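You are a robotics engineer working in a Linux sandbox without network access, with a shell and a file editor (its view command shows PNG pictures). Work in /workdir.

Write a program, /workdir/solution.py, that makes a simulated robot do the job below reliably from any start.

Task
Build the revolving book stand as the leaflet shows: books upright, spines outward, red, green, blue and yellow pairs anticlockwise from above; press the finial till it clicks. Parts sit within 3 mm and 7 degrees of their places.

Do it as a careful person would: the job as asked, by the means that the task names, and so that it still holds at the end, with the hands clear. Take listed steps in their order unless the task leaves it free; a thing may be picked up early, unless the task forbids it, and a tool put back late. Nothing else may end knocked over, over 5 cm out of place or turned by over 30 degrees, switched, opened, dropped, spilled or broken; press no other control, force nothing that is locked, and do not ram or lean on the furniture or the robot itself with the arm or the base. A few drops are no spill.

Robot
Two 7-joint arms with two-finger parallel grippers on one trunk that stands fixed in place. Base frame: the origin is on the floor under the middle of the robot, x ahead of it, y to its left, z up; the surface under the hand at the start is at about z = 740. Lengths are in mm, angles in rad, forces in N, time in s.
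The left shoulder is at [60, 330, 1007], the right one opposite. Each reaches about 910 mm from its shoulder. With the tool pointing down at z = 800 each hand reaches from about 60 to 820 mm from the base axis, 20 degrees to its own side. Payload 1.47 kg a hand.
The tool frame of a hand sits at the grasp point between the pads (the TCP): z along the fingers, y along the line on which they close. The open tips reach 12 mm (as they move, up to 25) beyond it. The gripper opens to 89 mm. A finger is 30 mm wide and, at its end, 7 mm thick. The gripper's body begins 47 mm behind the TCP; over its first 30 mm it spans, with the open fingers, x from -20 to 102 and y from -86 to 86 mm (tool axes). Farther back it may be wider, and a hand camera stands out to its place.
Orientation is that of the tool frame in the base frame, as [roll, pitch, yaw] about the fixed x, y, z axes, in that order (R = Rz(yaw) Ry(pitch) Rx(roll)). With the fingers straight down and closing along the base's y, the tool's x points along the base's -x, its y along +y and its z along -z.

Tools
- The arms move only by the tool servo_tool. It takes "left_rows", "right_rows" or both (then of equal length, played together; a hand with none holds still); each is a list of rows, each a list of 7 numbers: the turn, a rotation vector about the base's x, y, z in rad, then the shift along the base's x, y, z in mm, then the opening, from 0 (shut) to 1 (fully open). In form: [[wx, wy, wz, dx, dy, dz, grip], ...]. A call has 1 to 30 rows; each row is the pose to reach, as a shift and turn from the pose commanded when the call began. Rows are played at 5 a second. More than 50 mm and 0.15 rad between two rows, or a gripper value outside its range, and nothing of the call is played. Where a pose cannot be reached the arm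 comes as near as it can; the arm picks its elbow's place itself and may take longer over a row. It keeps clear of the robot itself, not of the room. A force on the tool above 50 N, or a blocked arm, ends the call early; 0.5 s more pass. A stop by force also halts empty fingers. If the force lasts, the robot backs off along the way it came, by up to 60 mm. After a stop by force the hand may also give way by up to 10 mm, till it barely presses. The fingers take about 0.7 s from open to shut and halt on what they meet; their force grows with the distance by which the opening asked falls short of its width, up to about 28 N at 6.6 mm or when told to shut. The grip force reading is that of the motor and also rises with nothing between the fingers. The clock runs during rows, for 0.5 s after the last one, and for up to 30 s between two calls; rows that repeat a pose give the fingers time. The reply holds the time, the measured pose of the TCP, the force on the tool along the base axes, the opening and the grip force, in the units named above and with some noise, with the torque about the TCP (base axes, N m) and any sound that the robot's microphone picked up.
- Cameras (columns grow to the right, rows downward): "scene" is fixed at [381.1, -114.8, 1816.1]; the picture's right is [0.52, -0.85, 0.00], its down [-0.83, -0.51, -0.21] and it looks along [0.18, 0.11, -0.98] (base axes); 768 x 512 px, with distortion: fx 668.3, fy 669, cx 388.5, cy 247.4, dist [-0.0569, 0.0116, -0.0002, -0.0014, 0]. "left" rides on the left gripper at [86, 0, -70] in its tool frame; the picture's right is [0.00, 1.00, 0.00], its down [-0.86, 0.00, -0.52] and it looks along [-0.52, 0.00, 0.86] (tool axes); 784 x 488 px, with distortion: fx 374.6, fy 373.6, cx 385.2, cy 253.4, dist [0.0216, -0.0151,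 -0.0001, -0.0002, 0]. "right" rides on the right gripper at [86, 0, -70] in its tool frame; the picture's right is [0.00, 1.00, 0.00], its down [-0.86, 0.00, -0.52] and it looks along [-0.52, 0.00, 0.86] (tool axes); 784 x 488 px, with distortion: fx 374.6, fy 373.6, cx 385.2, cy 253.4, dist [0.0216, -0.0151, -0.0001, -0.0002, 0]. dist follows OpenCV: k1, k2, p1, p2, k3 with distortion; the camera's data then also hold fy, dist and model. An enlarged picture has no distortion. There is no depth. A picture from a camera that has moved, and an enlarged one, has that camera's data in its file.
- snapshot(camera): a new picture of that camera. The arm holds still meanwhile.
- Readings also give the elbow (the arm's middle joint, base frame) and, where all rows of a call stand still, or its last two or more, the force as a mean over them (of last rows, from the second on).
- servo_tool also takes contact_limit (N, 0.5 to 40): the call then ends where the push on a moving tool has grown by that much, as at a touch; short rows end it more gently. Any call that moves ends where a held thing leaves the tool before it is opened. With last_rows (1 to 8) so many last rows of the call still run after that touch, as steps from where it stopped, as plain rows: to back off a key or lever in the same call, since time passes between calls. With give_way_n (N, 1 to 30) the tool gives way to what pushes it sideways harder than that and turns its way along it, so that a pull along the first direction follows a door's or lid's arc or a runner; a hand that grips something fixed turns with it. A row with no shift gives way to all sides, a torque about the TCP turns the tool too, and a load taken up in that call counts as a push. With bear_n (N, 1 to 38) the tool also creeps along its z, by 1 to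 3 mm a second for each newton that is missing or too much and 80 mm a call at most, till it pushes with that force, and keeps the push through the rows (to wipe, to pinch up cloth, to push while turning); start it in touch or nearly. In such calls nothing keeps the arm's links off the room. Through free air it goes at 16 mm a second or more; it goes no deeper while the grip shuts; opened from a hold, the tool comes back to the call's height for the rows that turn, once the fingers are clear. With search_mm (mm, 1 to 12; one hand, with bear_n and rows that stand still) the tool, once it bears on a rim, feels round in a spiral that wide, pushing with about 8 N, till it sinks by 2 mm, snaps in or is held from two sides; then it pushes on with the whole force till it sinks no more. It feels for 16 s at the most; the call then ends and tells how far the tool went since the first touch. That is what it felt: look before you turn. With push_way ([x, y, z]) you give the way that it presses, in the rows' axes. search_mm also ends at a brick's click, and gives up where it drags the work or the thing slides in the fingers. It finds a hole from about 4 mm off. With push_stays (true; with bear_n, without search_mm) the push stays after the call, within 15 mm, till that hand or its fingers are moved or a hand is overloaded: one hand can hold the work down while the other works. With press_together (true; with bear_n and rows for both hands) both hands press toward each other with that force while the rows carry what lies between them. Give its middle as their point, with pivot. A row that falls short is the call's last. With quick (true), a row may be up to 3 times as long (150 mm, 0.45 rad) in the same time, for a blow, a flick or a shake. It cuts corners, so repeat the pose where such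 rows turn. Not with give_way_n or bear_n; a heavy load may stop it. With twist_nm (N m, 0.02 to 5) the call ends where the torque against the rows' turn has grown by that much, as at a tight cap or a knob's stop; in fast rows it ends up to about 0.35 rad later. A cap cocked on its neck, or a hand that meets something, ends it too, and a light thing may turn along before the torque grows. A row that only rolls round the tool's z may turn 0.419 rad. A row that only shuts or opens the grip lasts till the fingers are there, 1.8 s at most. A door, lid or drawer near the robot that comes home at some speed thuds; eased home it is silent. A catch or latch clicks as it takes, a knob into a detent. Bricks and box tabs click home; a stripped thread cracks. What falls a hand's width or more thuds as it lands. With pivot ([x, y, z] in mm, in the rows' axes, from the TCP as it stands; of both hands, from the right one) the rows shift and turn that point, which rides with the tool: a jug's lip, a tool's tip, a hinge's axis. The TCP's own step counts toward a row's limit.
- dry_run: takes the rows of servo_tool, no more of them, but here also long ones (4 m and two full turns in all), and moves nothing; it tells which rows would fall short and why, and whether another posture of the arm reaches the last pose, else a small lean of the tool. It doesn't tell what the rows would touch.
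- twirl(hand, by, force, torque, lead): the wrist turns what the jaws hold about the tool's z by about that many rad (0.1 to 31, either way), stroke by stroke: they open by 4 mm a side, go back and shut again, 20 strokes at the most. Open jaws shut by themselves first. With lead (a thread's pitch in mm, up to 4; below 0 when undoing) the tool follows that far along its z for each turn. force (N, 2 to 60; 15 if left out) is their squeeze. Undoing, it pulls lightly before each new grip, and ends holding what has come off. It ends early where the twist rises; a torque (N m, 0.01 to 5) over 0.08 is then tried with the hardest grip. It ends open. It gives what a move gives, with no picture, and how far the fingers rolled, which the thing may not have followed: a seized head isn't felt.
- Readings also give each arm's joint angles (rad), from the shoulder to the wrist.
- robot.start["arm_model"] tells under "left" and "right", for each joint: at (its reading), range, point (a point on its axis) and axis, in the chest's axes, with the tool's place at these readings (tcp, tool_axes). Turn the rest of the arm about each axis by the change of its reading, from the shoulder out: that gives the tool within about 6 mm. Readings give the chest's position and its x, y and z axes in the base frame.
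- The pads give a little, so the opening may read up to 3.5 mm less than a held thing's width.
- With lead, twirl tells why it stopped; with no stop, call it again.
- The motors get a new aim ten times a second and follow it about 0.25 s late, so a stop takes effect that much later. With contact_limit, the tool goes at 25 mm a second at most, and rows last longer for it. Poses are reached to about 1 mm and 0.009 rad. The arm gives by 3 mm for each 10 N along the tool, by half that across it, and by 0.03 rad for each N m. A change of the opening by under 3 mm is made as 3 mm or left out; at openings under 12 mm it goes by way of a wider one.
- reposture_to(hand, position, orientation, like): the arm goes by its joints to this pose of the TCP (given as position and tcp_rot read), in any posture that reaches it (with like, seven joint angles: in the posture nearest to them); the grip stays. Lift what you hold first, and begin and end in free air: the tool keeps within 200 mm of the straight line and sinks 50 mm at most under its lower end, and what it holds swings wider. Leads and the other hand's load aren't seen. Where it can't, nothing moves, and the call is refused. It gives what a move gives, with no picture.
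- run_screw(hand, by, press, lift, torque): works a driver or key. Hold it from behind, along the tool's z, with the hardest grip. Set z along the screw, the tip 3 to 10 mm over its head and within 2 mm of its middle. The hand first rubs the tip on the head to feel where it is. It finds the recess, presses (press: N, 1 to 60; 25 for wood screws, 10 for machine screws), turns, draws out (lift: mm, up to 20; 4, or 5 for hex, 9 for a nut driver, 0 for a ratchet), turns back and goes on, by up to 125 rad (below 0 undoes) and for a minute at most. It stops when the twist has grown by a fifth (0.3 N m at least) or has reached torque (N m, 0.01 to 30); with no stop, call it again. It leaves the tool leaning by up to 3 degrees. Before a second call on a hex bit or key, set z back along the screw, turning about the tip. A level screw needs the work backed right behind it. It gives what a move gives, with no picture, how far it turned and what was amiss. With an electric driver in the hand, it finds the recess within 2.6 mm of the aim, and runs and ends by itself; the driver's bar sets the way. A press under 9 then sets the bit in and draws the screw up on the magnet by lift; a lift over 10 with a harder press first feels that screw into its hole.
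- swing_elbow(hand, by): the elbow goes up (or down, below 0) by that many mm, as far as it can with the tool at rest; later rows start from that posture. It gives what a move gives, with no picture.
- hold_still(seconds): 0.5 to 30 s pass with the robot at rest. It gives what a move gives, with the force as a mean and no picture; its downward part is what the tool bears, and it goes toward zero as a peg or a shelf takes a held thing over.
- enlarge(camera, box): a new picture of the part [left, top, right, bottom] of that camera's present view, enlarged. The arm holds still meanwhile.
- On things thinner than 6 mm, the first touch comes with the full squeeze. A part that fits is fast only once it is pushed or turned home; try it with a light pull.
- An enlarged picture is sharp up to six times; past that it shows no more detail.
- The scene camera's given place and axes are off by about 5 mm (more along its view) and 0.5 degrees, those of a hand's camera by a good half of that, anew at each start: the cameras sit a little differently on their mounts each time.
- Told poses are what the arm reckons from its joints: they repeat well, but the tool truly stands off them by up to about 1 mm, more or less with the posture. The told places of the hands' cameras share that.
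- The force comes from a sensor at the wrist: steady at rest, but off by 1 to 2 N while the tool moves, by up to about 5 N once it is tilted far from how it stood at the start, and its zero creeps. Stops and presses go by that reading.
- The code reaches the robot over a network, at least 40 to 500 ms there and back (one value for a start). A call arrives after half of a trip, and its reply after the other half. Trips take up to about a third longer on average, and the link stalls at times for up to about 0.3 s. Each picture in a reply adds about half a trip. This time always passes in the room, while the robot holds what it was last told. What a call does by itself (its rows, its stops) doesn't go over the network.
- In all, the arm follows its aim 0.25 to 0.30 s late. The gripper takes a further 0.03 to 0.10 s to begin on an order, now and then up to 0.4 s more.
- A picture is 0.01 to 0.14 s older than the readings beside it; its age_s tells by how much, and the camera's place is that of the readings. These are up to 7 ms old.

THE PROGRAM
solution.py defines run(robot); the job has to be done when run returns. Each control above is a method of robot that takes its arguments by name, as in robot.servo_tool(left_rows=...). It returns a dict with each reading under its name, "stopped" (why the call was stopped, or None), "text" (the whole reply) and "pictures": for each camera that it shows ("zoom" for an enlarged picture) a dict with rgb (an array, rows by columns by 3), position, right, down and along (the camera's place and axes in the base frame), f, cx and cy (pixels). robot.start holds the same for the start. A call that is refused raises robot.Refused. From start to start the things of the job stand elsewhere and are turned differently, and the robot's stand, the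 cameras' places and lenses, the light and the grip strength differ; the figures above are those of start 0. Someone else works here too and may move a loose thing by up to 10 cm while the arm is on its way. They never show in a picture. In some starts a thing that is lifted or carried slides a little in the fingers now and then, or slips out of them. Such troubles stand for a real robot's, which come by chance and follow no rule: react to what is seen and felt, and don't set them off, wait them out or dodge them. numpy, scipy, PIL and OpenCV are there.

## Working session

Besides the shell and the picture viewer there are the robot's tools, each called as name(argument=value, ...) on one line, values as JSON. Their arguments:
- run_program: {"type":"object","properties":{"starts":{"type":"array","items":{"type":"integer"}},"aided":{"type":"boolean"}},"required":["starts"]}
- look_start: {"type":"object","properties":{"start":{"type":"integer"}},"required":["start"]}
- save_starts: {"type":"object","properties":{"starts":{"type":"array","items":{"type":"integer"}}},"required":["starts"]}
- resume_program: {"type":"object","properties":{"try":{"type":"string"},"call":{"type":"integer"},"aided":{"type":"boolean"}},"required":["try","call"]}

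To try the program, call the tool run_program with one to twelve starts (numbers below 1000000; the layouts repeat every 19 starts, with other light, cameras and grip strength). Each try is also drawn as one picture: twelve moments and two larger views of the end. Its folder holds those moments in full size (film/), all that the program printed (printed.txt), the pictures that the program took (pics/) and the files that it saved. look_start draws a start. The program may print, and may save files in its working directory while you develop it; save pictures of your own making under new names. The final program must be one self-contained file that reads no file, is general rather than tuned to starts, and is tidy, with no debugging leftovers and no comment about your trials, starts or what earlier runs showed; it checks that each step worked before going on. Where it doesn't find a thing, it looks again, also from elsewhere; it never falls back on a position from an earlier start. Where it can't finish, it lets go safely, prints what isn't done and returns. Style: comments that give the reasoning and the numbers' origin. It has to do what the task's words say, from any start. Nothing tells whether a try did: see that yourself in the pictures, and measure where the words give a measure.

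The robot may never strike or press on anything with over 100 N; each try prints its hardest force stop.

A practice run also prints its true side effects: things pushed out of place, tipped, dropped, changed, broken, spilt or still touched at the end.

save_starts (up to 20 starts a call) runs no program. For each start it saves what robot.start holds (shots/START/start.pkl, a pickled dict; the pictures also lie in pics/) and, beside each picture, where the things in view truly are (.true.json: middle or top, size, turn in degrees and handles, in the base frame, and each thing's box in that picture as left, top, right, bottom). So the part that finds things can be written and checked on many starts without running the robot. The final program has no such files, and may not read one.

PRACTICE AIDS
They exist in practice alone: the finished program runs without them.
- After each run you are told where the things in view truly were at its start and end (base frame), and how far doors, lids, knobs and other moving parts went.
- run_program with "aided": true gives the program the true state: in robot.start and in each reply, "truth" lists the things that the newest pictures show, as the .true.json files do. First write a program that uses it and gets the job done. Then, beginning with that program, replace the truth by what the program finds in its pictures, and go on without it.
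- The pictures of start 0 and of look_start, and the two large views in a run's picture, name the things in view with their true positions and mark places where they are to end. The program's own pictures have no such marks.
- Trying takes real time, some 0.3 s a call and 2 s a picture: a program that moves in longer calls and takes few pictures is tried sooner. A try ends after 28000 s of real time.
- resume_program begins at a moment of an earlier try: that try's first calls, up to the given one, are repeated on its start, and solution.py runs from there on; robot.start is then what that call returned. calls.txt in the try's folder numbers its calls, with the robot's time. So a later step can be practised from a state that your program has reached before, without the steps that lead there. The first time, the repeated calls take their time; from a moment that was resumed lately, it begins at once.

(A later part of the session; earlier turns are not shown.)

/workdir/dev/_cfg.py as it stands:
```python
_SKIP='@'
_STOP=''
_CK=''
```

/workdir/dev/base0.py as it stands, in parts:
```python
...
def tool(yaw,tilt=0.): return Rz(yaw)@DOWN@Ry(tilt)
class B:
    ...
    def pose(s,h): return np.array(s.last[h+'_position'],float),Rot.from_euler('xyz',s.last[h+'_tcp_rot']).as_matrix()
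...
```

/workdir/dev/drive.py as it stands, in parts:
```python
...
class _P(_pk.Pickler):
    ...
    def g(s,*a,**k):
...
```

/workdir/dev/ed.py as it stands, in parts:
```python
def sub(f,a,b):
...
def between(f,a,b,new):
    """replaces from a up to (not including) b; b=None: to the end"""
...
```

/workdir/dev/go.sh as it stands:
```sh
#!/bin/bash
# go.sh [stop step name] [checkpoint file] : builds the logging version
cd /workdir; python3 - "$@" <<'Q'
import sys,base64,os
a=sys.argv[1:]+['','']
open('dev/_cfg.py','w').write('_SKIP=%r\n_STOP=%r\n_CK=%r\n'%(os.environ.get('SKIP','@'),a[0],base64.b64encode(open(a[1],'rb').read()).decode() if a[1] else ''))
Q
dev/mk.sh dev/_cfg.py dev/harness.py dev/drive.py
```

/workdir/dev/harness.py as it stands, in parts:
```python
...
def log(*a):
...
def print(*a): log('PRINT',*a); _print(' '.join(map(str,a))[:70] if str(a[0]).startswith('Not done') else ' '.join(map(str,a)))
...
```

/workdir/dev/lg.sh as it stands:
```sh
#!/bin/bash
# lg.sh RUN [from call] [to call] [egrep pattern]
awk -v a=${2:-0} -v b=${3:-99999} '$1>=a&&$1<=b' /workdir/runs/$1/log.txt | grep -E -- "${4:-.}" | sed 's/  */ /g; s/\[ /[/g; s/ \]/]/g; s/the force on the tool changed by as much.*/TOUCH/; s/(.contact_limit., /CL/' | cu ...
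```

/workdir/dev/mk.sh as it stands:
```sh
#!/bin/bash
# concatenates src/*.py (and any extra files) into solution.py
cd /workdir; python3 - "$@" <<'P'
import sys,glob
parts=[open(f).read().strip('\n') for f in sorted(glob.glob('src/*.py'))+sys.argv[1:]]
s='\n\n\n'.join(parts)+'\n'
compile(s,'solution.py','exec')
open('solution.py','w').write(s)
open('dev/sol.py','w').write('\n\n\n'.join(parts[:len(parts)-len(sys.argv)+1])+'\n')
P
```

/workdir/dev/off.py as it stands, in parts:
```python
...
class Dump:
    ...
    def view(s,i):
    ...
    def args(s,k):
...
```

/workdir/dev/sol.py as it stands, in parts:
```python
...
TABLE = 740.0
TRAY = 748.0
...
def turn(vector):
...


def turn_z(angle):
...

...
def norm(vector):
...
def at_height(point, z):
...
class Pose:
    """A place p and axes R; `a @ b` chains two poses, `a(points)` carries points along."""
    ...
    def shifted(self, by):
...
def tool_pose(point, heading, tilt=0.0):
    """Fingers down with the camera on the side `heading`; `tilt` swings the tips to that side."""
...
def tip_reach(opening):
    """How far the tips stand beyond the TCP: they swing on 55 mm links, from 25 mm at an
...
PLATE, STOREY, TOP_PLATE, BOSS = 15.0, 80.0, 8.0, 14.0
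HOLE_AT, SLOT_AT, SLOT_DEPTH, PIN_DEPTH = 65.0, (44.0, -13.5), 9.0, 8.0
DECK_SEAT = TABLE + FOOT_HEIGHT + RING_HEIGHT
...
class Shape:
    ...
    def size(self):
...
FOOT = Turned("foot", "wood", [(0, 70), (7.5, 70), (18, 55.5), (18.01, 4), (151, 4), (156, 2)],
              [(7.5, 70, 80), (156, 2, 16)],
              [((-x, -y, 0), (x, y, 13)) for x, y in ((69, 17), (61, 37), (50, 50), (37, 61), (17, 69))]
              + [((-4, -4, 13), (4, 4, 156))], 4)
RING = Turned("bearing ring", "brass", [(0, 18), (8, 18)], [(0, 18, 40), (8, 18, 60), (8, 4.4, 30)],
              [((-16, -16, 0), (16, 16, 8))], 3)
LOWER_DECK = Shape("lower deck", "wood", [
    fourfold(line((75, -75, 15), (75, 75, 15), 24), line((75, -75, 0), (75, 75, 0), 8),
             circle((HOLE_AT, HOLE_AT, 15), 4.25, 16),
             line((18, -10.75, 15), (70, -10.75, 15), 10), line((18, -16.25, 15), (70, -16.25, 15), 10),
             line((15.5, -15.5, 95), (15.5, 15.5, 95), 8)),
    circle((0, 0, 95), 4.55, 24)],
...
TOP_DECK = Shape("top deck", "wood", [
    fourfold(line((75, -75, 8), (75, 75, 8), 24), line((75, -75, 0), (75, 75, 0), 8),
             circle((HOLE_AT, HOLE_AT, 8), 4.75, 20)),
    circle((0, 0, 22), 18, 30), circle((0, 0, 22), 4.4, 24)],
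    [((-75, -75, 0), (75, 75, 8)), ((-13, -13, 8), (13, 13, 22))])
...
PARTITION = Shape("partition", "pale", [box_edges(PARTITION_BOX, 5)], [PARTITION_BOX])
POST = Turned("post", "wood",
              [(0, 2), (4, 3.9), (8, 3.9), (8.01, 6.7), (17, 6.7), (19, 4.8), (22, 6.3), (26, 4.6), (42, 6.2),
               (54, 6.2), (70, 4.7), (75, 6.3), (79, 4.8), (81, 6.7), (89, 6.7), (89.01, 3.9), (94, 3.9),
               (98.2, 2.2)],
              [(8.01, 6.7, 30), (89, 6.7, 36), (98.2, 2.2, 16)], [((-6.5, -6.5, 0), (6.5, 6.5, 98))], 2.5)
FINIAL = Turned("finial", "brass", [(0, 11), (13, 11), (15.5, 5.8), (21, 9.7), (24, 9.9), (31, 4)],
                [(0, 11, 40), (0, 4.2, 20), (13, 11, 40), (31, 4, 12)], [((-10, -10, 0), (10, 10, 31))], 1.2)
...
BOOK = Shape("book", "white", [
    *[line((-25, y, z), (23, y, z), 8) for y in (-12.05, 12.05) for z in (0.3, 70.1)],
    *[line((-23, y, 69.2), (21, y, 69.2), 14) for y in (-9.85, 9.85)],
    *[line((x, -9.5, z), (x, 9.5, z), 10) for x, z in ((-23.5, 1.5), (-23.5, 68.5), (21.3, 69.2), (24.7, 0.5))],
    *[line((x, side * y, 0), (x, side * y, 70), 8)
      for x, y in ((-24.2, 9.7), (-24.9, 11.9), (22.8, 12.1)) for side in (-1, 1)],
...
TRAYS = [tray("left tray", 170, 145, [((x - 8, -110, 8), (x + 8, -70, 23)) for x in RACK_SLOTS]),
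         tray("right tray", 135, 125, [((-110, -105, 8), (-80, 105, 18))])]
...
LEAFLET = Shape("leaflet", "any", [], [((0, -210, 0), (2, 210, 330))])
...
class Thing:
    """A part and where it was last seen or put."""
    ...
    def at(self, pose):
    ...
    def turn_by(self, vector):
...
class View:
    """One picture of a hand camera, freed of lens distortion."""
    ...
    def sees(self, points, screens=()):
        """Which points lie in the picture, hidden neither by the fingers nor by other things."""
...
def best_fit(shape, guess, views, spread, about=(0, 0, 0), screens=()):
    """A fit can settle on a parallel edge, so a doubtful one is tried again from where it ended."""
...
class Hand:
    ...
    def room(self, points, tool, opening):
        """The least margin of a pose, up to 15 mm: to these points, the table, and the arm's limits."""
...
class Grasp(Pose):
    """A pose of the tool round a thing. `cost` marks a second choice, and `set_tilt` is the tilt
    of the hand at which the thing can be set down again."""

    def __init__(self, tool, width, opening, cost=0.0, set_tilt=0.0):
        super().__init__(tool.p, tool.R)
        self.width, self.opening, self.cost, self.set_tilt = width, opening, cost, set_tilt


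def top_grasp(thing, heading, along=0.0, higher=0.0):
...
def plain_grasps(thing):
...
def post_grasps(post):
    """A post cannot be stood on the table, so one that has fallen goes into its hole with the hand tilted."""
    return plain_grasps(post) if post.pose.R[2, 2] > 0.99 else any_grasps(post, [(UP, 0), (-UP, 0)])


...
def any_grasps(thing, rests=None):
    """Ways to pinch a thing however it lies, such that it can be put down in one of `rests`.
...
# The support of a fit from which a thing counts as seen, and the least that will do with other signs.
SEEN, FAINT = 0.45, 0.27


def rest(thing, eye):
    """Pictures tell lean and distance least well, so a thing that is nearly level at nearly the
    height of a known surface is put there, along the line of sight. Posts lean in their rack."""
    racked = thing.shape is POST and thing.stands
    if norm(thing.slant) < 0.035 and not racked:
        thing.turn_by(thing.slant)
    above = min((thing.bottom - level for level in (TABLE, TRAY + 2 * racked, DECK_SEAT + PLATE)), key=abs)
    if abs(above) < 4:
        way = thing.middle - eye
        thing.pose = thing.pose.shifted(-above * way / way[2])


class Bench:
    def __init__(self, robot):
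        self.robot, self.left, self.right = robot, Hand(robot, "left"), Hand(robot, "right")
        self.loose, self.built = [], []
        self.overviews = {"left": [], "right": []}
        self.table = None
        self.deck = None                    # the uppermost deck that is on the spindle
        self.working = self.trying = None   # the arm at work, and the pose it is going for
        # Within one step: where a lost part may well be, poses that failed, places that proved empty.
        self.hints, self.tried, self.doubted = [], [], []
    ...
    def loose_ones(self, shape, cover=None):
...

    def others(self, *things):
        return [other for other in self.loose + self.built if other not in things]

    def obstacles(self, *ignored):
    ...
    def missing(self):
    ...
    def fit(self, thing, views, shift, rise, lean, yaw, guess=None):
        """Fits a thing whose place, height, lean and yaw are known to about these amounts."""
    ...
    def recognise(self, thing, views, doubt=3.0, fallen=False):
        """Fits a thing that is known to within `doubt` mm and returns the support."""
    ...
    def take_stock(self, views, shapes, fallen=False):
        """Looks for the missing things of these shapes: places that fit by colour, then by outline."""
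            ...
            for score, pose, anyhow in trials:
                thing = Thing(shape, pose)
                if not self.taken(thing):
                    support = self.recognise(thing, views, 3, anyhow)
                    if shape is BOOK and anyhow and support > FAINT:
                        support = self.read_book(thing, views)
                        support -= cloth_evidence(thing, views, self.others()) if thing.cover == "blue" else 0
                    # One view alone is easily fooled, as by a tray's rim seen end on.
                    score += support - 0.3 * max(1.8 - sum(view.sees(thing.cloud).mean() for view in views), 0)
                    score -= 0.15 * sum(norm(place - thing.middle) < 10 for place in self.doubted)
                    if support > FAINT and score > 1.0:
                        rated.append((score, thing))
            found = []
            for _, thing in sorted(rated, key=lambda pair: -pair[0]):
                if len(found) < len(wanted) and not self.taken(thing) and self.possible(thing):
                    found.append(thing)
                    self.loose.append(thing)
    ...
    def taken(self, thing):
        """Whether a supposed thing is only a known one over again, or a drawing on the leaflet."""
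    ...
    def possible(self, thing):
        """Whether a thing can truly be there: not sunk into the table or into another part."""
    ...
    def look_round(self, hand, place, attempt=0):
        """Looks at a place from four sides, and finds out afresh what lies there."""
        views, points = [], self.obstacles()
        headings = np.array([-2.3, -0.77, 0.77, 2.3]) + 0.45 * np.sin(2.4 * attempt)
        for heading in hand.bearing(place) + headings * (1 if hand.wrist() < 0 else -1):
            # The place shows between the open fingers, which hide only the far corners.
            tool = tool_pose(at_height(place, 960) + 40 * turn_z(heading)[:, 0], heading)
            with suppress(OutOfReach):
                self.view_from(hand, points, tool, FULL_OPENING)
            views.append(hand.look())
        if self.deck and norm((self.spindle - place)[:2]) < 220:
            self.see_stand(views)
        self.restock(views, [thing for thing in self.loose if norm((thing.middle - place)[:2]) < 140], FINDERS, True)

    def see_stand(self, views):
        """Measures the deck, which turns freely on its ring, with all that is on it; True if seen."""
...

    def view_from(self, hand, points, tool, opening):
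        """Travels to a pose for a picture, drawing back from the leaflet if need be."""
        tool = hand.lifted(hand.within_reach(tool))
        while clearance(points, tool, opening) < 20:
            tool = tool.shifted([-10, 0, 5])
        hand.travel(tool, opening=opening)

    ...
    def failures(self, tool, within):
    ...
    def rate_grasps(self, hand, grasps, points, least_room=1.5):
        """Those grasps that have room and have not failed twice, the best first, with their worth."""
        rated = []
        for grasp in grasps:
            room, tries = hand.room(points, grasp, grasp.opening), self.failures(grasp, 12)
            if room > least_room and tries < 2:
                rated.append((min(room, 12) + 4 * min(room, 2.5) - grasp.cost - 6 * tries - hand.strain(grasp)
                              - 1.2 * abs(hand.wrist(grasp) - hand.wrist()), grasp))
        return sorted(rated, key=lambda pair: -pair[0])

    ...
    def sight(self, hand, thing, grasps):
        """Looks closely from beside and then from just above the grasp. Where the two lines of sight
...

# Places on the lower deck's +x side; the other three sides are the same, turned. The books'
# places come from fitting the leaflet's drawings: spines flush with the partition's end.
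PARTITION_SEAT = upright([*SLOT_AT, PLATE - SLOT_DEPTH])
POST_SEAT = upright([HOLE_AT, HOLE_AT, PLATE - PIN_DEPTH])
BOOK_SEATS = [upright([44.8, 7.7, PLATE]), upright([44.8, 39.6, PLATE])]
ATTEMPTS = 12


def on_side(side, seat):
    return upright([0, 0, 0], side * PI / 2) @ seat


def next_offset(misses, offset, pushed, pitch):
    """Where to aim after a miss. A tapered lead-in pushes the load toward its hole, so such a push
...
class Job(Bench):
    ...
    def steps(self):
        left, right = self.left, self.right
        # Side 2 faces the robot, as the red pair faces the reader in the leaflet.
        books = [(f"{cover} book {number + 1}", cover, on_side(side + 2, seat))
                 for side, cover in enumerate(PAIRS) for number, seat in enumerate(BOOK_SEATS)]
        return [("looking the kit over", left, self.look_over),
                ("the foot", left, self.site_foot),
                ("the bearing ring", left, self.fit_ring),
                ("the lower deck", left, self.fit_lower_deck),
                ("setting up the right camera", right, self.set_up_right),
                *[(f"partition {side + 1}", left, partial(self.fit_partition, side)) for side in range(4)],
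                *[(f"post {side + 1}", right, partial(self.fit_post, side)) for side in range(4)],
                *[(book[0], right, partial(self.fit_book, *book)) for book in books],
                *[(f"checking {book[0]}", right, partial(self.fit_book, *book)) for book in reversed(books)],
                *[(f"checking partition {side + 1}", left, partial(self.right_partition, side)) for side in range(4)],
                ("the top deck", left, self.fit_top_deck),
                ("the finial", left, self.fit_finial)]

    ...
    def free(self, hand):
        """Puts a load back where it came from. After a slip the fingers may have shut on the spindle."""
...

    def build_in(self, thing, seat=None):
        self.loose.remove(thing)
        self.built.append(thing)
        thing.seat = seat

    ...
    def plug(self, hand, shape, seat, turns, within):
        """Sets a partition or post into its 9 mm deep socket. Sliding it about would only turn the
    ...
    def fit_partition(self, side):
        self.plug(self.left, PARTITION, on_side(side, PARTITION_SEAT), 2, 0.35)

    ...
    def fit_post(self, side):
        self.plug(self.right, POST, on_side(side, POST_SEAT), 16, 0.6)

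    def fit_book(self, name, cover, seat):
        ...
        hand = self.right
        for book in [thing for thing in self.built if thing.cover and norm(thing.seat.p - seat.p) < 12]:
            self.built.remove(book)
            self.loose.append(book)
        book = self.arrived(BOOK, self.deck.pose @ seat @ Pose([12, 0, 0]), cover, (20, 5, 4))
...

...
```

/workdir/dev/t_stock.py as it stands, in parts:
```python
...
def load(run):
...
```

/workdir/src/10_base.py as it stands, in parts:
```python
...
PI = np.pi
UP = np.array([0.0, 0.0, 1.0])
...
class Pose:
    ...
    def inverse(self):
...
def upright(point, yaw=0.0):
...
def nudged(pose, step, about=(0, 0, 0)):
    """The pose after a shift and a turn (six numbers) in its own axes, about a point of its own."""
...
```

```bash
cd /workdir/dev; export OMP_NUM_THREADS=1 OPENBLAS_NUM_THREADS=1; cat >> off.py <<'E'
def load_ck(path):
    import types,io
    m=types.ModuleType('_ck'); sys.modules['_ck']=m
    for c in (Job,Hand,View,Pose,Thing,Grasp,Table): setattr(m,c.__name__,c)
    def vset(s,d):
        s.__dict__.update(d); s.rgb=cv2.imdecode(d['rgb'],1); s.smooth=cv2.GaussianBlur(s.rgb.astype(np.float32),(0,0),0.9); s.masks={}
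    View.__setstate__=vset
    S={s.name:s for s in (FOOT,RING,LOWER_DECK,TOP_DECK,PARTITION,POST,FINIAL,BOOK,LEAFLET,*TRAYS)}
    class U(pickle.Unpickler):
        def persistent_load(s,i): return None if i=='robot' else S[i]
    return U(open(path,'rb')).load()[0]
E
cat > t_post.py <<'E'
from off import *
D=Dump('031_start116'); J=load_ck('/workdir/runs/031_start116/ck_685.pkl')
posts=[t for t in J.built if t.shape is POST]
for ids in ([157,158,159,160],[178,179,180,181],[174]):
    vs=[D.view(i) for i in ids]; J.see_stand(vs)
    print(ids,[(round(J.fit(p,vs,.5,.5,.015,.015).support,2),round(sum(v.sees(p.cloud).mean() for v in vs),1)) for p in posts])
p=posts[3]; J.built.remove(p); seat=p.pose
for ids in ([157,158,159,160],[178,179,180,181]):
    vs=[D.view(i) for i in ids]; t=time.time(); J.hints=[]
    J.take_stock(vs,[POST],True)
    for q in J.loose_ones(POST):
        r=J.deck.pose.inverse()@q.pose; print('found',r.p,r.R[:,2],np.degrees(np.arccos(r.R[2,2])),J.recognise(q,vs),time.time()-t); J.loose.remove(q)
vs=[D.view(i) for i in (158,169,173,174)]
best=max((J.fit(p,vs,3,3,.1,.1,nudged(upright(seat.p+4*UP,a),[0,0,0,0,.4,0],UP*3)) for a in np.arange(12)*PI/6),key=lambda f:f.support)
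r=J.deck.pose.inverse()@best.pose; print(best.support,r.p,r.R[:,2],r([0,0,85]),r([0,0,98]))
p.pose=best.pose; pickle.dump((p.pose.p,p.pose.R),open('/tmp/pp.pkl','wb'))
p.turn_by([0, 0, np.arctan2(-p.pose.R[2, 1], -p.pose.R[2, 0])])
gs=post_grasps(p); pts=J.obstacles(p)
print(len(gs),sorted([round(J.right.room(pts,g,g.opening),1) for g in gs])[-8:])
E
python3 t_post.py; grep -n "def finger_boxes" -A12 ../src/10_base.py; grep -n "^def clearance" -A8 ../src/*.py | cut -c1-160; grep -n "^PLATE\|PLATE,\|^HOLE_AT\|PIN_DEPTH\|^PARTITION_BOX" ../src/1*.py | head
```

```text
[157, 158, 159, 160] [(0.73, np.float64(0.5)), (0.68, np.float64(2.0)), (0.78, np.float64(3.0)), (0.14, np.float64(4.0))]
[178, 179, 180, 181] [(0.66, np.float64(0.9)), (0.76, np.float64(1.7)), (0.74, np.float64(3.4)), (0.16, np.float64(3.7))]
[174] [(0.79, np.float64(1.0)), (0.68, np.float64(0.4)), (0.24, np.float64(0.6)), (0.25, np.float64(1.0))]
0.8284182305630027 [ 65.92 -67.28  12.55] [-0.07  0.56  0.82] [ 59.65 -19.28  82.42] [ 58.69 -11.94  93.11]
189 [np.float64(0.0), np.float64(0.0), np.float64(0.0), np.float64(0.0), np.float64(0.0), np.float64(0.0), np.float64(0.0), np.float64(0.0)]
../src/12_shapes.py:187:def clearance(points, tool, opening):
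../src/12_shapes.py-188-    """The gap between the hand at a pose and the nearest of these points."""
../src/12_shapes.py-189-    return gaps_to(points, tool, finger_boxes(opening) + BODY_BOXES).min()
../src/12_shapes.py-190-
../src/12_shapes.py-191-
../src/12_shapes.py-192-def lowest(pose, boxes):
../src/12_shapes.py-193-    return pose(np.vstack([box_corners(box) for box in boxes]))[:, 2].min()
../src/12_shapes.py-194-
../src/12_shapes.py-195-
../src/12_shapes.py:7:PLATE, STOREY, TOP_PLATE, BOSS = 15.0, 80.0, 8.0, 14.0
../src/12_shapes.py:8:HOLE_AT, SLOT_AT, SLOT_DEPTH, PIN_DEPTH = 65.0, (44.0, -13.5), 9.0, 8.0
../src/12_shapes.py:126:PARTITION_BOX = ((-25.85, -2.5, 0.1), (25.85, 2.5, 88.9))
../src/16_find.py:104:    return find_deck(plan, PLATE, [TRAY - 3, DECK_SEAT], [corner_holes, slots])
../src/16_find.py:108:    return find_deck(plan, TOP_PLATE, [TRAY - 3, POST_TIPS], [corner_holes])
```

```bash
cd /workdir/dev; export OMP_NUM_THREADS=1 OPENBLAS_NUM_THREADS=1; cat ed.py; python3 - <<'E'
from ed import *
sub('25','''    """A pose of the tool round a thing. `cost` marks a second choice, and `set_tilt` is the tilt
    of the hand at which the thing can be set down again."""

    def __init__(self, tool, width, opening, cost=0.0, set_tilt=0.0):
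        super().__init__(tool.p, tool.R)
        self.width, self.opening, self.cost, self.set_tilt = width, opening, cost, set_tilt
''','''    """A pose of the tool round a thing. `cost` marks a second choice, and `set_tilt` is the tilt
    of the hand at which the thing can be set down again. The last `by_touch` mm of the way down
    are too tight to be planned."""

    def __init__(self, tool, width, opening, cost=0.0, set_tilt=0.0, by_touch=0.0):
        super().__init__(tool.p, tool.R)
        self.width, self.opening, self.cost, self.set_tilt, self.by_touch = width, opening, cost, set_tilt, by_touch
''')
sub('25','''    return plain_grasps(post) if post.pose.R[2, 2] > 0.99 else any_grasps(post, [(UP, 0), (-UP, 0)])
''','''    if post.pose.R[2, 2] > 0.99:
        return plain_grasps(post)
    grasps, tip = any_grasps(post, [(UP, 0), (-UP, 0)]), post.pose(UP * POST.size[2])
    # Of one that has keeled over in its hole, along a book and onto a partition, only the tip is
    # free. The fingers end 1.5 mm above the books, and their edges at that tip.
    level = DECK_SEAT + PLATE + BOOK.size[2] + 1.5
    if tip[2] > level + 2:
        heading = np.arctan2(*post.pose.R[1::-1, 2])
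        place = at_height(tip - 15 * turn_z(heading)[:, 0], level + tip_reach(18))
        grasps += [Grasp(tool_pose(place, heading + half), 10.5, 24, cost=20, by_touch=14) for half in (0, PI)]
    return grasps
''')
sub('30','''    height of a known surface is put there, along the line of sight. Posts lean in their rack."""
    racked = thing.shape is POST and thing.stands
    if norm(thing.slant) < 0.035 and not racked:
        thing.turn_by(thing.slant)
    above = min((thing.bottom - level for level in (TABLE, TRAY + 2 * racked, DECK_SEAT + PLATE)), key=abs)
''','''    height of a known surface is put there, along the line of sight. A post that does not lie
    leans in its rack, or in the mouth of its hole."""
    leans = thing.shape is POST and thing.pose.R[2, 2] > 0.7
    if norm(thing.slant) < 0.035 and not leans:
        thing.turn_by(thing.slant)
    above = min((thing.bottom - level for level in (TABLE, TRAY + 2 * leans, DECK_SEAT + PLATE - 3.5 * leans)), key=abs)
''')
sub('30','''        if self.deck and norm((self.spindle - place)[:2]) < 220:
            self.see_stand(views)
''','''        if self.deck and norm((self.spindle - place)[:2]) < 220 and self.see_stand(views):
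            self.see_posts(views)
''')
sub('30','''    def view_from(self, hand''','''    def see_posts(self, views):
        """A falling part can make a post jump in its hole and keel over. It then counts as missing,
        and is first looked for leaning every way from that hole."""
        for post in [thing for thing in self.built if thing.shape is POST and self.deck.shape is LOWER_DECK]:
            if times_seen(post, views) > 1.5 and self.fit(post, views, 0.5, 0.5, 0.015, 0.015).support < FAINT:
                self.built.remove(post)
                fits = [self.fit(post, views, 3, 3, 0.1, 0.1, upright(post.pose.p + 5 * UP, yaw) @ Pose(R=turn([0, lean, 0])))
                        for yaw in np.arange(18) * PI / 9 for lean in (0.3, 0.6, 0.9)]
                self.hints += [post, post.at(max(fits, key=lambda fit: fit.support).pose)]

    def view_from(self, hand''')
sub('30','''max(1.8 - sum(view.sees(thing.cloud).mean() for view in views), 0)''','''max(1.8 - times_seen(thing, views), 0)''')
sub('30','''class Bench:
''','''def times_seen(thing, views):
    return sum(view.sees(thing.cloud).mean() for view in views)


class Bench:
''')
sub('30','''            room, tries = hand.room(points, grasp, grasp.opening), self.failures(grasp, 12)
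''','''            room, tries = hand.room(points, grasp.shifted(UP * grasp.by_touch), grasp.opening), self.failures(grasp, 12)
''')
sub('40','''                *[(f"checking {book[0]}"''','''                ("checking the posts", right, self.check_posts),
                *[(f"checking {book[0]}"''')
sub('40','''        self.plug(self.right, POST, on_side(side, POST_SEAT), 16, 0.6)
''','''        if not self.built_at(POST, on_side(side, POST_SEAT)):
            self.plug(self.right, POST, on_side(side, POST_SEAT), 16, 0.6)

    def refit_posts(self):
        for side in range(4):
            self.fit_post(side)

    def check_posts(self):
        self.look_round(self.right, self.spindle)
        self.refit_posts()
''')
sub('40','''        for book in [thing for thing in self.built if thing.cover and norm(thing.seat.p - seat.p) < 12]:
''','''        if self.loose_ones(POST):
            self.refit_posts()
        for book in self.built_at(BOOK, seat):
''')
sub('40','''    def build_in(self''','''    def built_at(self, shape, seat):
        return [thing for thing in self.built if thing.shape is shape and norm(thing.seat.p - seat.p) < 12]

    def build_in(self''')
E
./mk.sh; cat > t_post2.py <<'E'
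from off import *
import re
# support of upright posts in every look_round near the stand
for run in sorted(glob.glob('/workdir/runs/027_*')+glob.glob('/workdir/runs/031_*')+glob.glob('/workdir/runs/023_*')):
    D=None
    for l in open(run+'/log.txt'):
        m=re.search(r'fit#(\d+) lower deck \[\d+, \d+, \d+, \d+\] s=(\S+)',l)
        if not m or float(m[2])<0.6 or int(l.split()[0])<250: continue
        D=D or Dump(run.split('/')[-1]); a=D.args(int(m[1])); deck=Thing(LOWER_DECK,Pose(*D.fits[int(m[1])]['pose']))
        scr=[t.at(deck.pose@a['guess'].inverse()@t.pose) for t in a['screens']]+[deck]
        print(run[-12:],l.split()[0],[(round(best_fit(POST,p.pose,a['views'],np.array([.5,.5,.5,.015,.015,0]),POST.middle,[t for t in scr if t is not p]).support,2),float(round(times_seen(p,a['views']),1))) for p in scr if p.shape is POST and norm(p.pose.p-deck.pose.p)<100])
E
python3 t_post2.py
```

```text
def sub(f,a,b):
    f='/workdir/src/'+[x for x in __import__('os').listdir('/workdir/src') if x.startswith(str(f))][0]
    s=open(f).read(); assert s.count(a)==1,(f,a,s.count(a)); open(f,'w').write(s.replace(a,b))
def between(f,a,b,new):
    """replaces from a up to (not including) b; b=None: to the end"""
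    f='/workdir/src/'+[x for x in __import__('os').listdir('/workdir/src') if x.startswith(str(f))][0]
    s=open(f).read(); assert s.count(a)==1,(f,a,s.count(a)); i=s.index(a); j=s.index(b,i+1) if b else len(s)
    open(f,'w').write(s[:i]+new+s[j:])
/023_start75 740 [(0.77, 4.0), (0.73, 3.9), (0.72, 4.0), (0.77, 4.0)]
/023_start75 781 [(0.74, 3.8), (0.79, 3.8), (0.71, 4.0), (0.7, 4.0)]
/023_start76 250 []
/023_start76 307 []
/023_start76 307 []
/023_start76 307 []
/023_start76 307 []
/023_start76 307 []
/023_start76 307 []
/023_start76 307 []
/023_start76 469 []
/023_start76 548 []
/023_start76 651 []
/023_start76 837 []
/023_start76 927 []
/023_start81 715 [(0.65, 4.0), (0.6, 4.0), (0.69, 3.0), (0.59, 2.6)]
/023_start83 501 [(0.71, 3.0), (0.68, 2.8), (0.68, 4.0), (0.69, 4.0)]
/023_start84 558 [(0.69, 3.0), (0.67, 4.0), (0.66, 4.0), (0.63, 3.3)]
/027_start87 392 []
/027_start88 589 [(0.76, 2.7), (0.8, 1.0), (0.71, 3.0), (0.69, 4.0)]
/027_start98 549 [(0.85, 1.7), (0.7, 2.2), (0.66, 3.9), (0.68, 3.8)]
031_start111 495 [(0.83, 1.3), (0.0, 0.0), (0.7, 1.9), (0.69, 3.6)]
031_start113 395 [(0.7, 4.0)]
031_start116 613 [(0.73, 0.5), (0.67, 2.0), (0.78, 3.0), (0.11, 4.0)]
031_start116 708 [(0.69, 0.9), (0.74, 1.7), (0.74, 3.3), (0.24, 3.7)]
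031_start117 632 [(0.57, 4.0), (0.66, 2.9), (0.69, 2.6), (0.65, 4.0)]
031_start119 687 [(0.75, 4.0), (0.7, 4.0), (0.66, 3.0), (0.74, 2.3)]
031_start122 313 []
031_start122 673 [(0.69, 4.0), (0.71, 3.0), (0.74, 2.2), (0.71, 4.0)]
031_start122 788 [(0.65, 4.0), (0.71, 4.0), (0.66, 3.0), (0.68, 2.4)]
```

```bash
cd /workdir/dev; python3 - <<'E'
from ed import *
sub('30',"self.fit(post, views, 0.5, 0.5, 0.015, 0.015).support < FAINT:","self.fit(post, views, 0.5, 0.5, 0.015, 0.015).support < 0.35:")
sub('30','''        """A falling part can make a post jump in its hole and keel over. It then counts as missing,
        and is first looked for leaning every way from that hole."""''','''        """A falling part can make a post jump in its hole and keel over. One with under half the usual
        support of 0.7 counts as missing, and is first looked for leaning every way from its hole."""''')
E
cd ..; grep -n "set_tilt" dev/drive.py | cut -c1-60; echo "Grasp.by_touch=0.0" > dev/x_old.py; dev/go.sh "" runs/031_start116/ck_685.pkl; dev/mk.sh dev/_cfg.py dev/harness.py dev/drive.py dev/x_old.py
```

```text
24:    log('PICK',t,ps(t.pose),'up',t.pose.R[2],'bottom',flo
```

resume_program(try="031_start116", call=685)

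```text
start 116: the program ran to its end; ended at 2535 s after 631 calls; force stops 0; side effects: none; picture: runs/032_start116/film.png
truly, at the start (base frame, mm): weighted foot middle [488.0, -44.0, 818.0], turned 7.0 degrees; bearing ring middle [524.0, 178.0, 752.0], turned 60.0 degrees; lower deck middle [518.0, 293.0, 795.0], turned -90.0 degrees; top deck middle [352.0, 293.0, 759.0], turned -90.0 degrees; partition middle [305.0, 145.0, 792.0], turned -90.0 degrees; turned post middle [349.0, -175.0, 799.0], turned -102.0 degrees; miniature book middle [509.0, -265.0, 783.0], turned -99.0 degrees; miniature book middle [377.0, -434.0, 775.0], turned 89.0 degrees; partition middle [347.0, 145.0, 792.0], turned -90.0 degrees; turned post middle [338.0, -230.0, 799.0], turned -102.0 degrees; miniature book middle [431.0, -189.0, 783.0], turned -106.0 degrees; miniature book middle [485.0, -379.0, 783.0], turned -98.0 degrees; partition middle [389.0, 145.0, 792.0], turned -90.0 degrees; turned post middle [326.0, -285.0, 799.0], turned -102.0 degrees; miniature book middle [377.0, -311.0, 783.0], turned -44.0 degrees; miniature book middle [521.0, -209.0, 783.0], turned -104.0 degrees
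truly, at the end (base frame, mm): weighted foot middle [488.0, -44.0, 818.0], turned 7.0 degrees; lower deck middle [488.0, -44.0, 813.0], turned -89.0 degrees; top deck middle [352.0, 293.0, 759.0], turned -90.0 degrees; miniature book middle [444.0, -53.0, 816.0], turned -89.0 degrees; miniature book middle [444.0, -84.0, 816.0], turned -89.0 degrees; turned post middle [425.0, -110.0, 821.0], turned 78.0 degrees; finial middle [551.0, 126.0, 759.0], turned 76.0 degrees; polishing cloth middle [554.0, -585.0, 767.0], its own corners [[538.0, -570.0, 741.0], [576.0, -677.0, 748.0], [577.0, -525.0, 792.0], [576.0, -467.0, 741.0]], 19% lying open; book board middle [425.0, -277.0, 749.0], turned -102.0 degrees
blue book 2, attempt 1: the blue book slipped out of the fingers
checking the posts, attempt 1: no post is in sight
checking the posts, attempt 2: no post is in sight
checking the posts, attempt 3: no post is in sight
checking the posts, attempt 4: no post is in sight
checking the posts, attempt 5: the post is not where it was seen
checking the posts, attempt 6: the post is not where it was seen
checking the posts, attempt 7: no post is in sight
checking the posts, attempt 8: no post is in sight
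checking the posts, attempt 9: the post is not where it was seen
checking the posts, attempt 10: no post is in sight
checking the posts, attempt 11: no post is in sight
checking the posts, attempt 12: the post is not where it was seen
Not done: checking the posts, checking yellow book 2, checking yellow
```

```bash
cd /workdir/dev; export OMP_NUM_THREADS=1 OPENBLAS_NUM_THREADS=1; cat > t_post.py <<'E'
from off import *
Grasp.by_touch=0
D=Dump('031_start116')
for ids in ([157,158,159,160],[178,179,180,181]):
    J=load_ck('/workdir/runs/031_start116/ck_685.pkl'); J.hints=[]
    vs=[D.view(i) for i in ids]; J.see_stand(vs); t=time.time(); J.see_posts(vs); print(time.time()-t)
    q=J.hints[-1]; r=J.deck.pose.inverse()@q.pose; print('hint',r.p,r.R[:,2],J.recognise(q,vs),J.taken(q),J.possible(q),[(str(o),round(norm(q.middle-o.middle))) for o in J.others() if norm(q.middle-o.middle)<40])
    J.take_stock(vs,[POST],False)
    for q in J.loose_ones(POST):
        r=J.deck.pose.inverse()@q.pose; print('found',r.p,r.R[:,2]); print([(round(w,1),J.deck.pose.inverse()(g.p)) for w,g in J.rate_grasps(J.right,post_grasps(q),J.obstacles(q))[:4]])
E
python3 t_post.py
```

```text
22.660902500152588
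hint [ 65.09 -67.23  11.97] [-0.06  0.56  0.82] 0.7430340557275542 False True [('partition', 32), ('green book', 23)]
found [ 65.09 -67.24  11.97] [-0.06  0.56  0.82]
[(np.float64(-7.4), array([ 60.48, -26.84, 111.7 ])), (np.float64(-7.8), array([ 60.48, -26.84, 111.7 ]))]
22.44505262374878
hint [ 65.24 -67.61  12.65] [-0.07  0.56  0.82] 0.6858407079646017 False True [('partition', 32), ('green book', 23)]
found [ 65.27 -67.6   12.65] [-0.08  0.56  0.82]
[(np.float64(-8.1), array([ 59.95, -27.39, 111.13])), (np.float64(-8.4), array([ 59.95, -27.39, 111.13]))]
```

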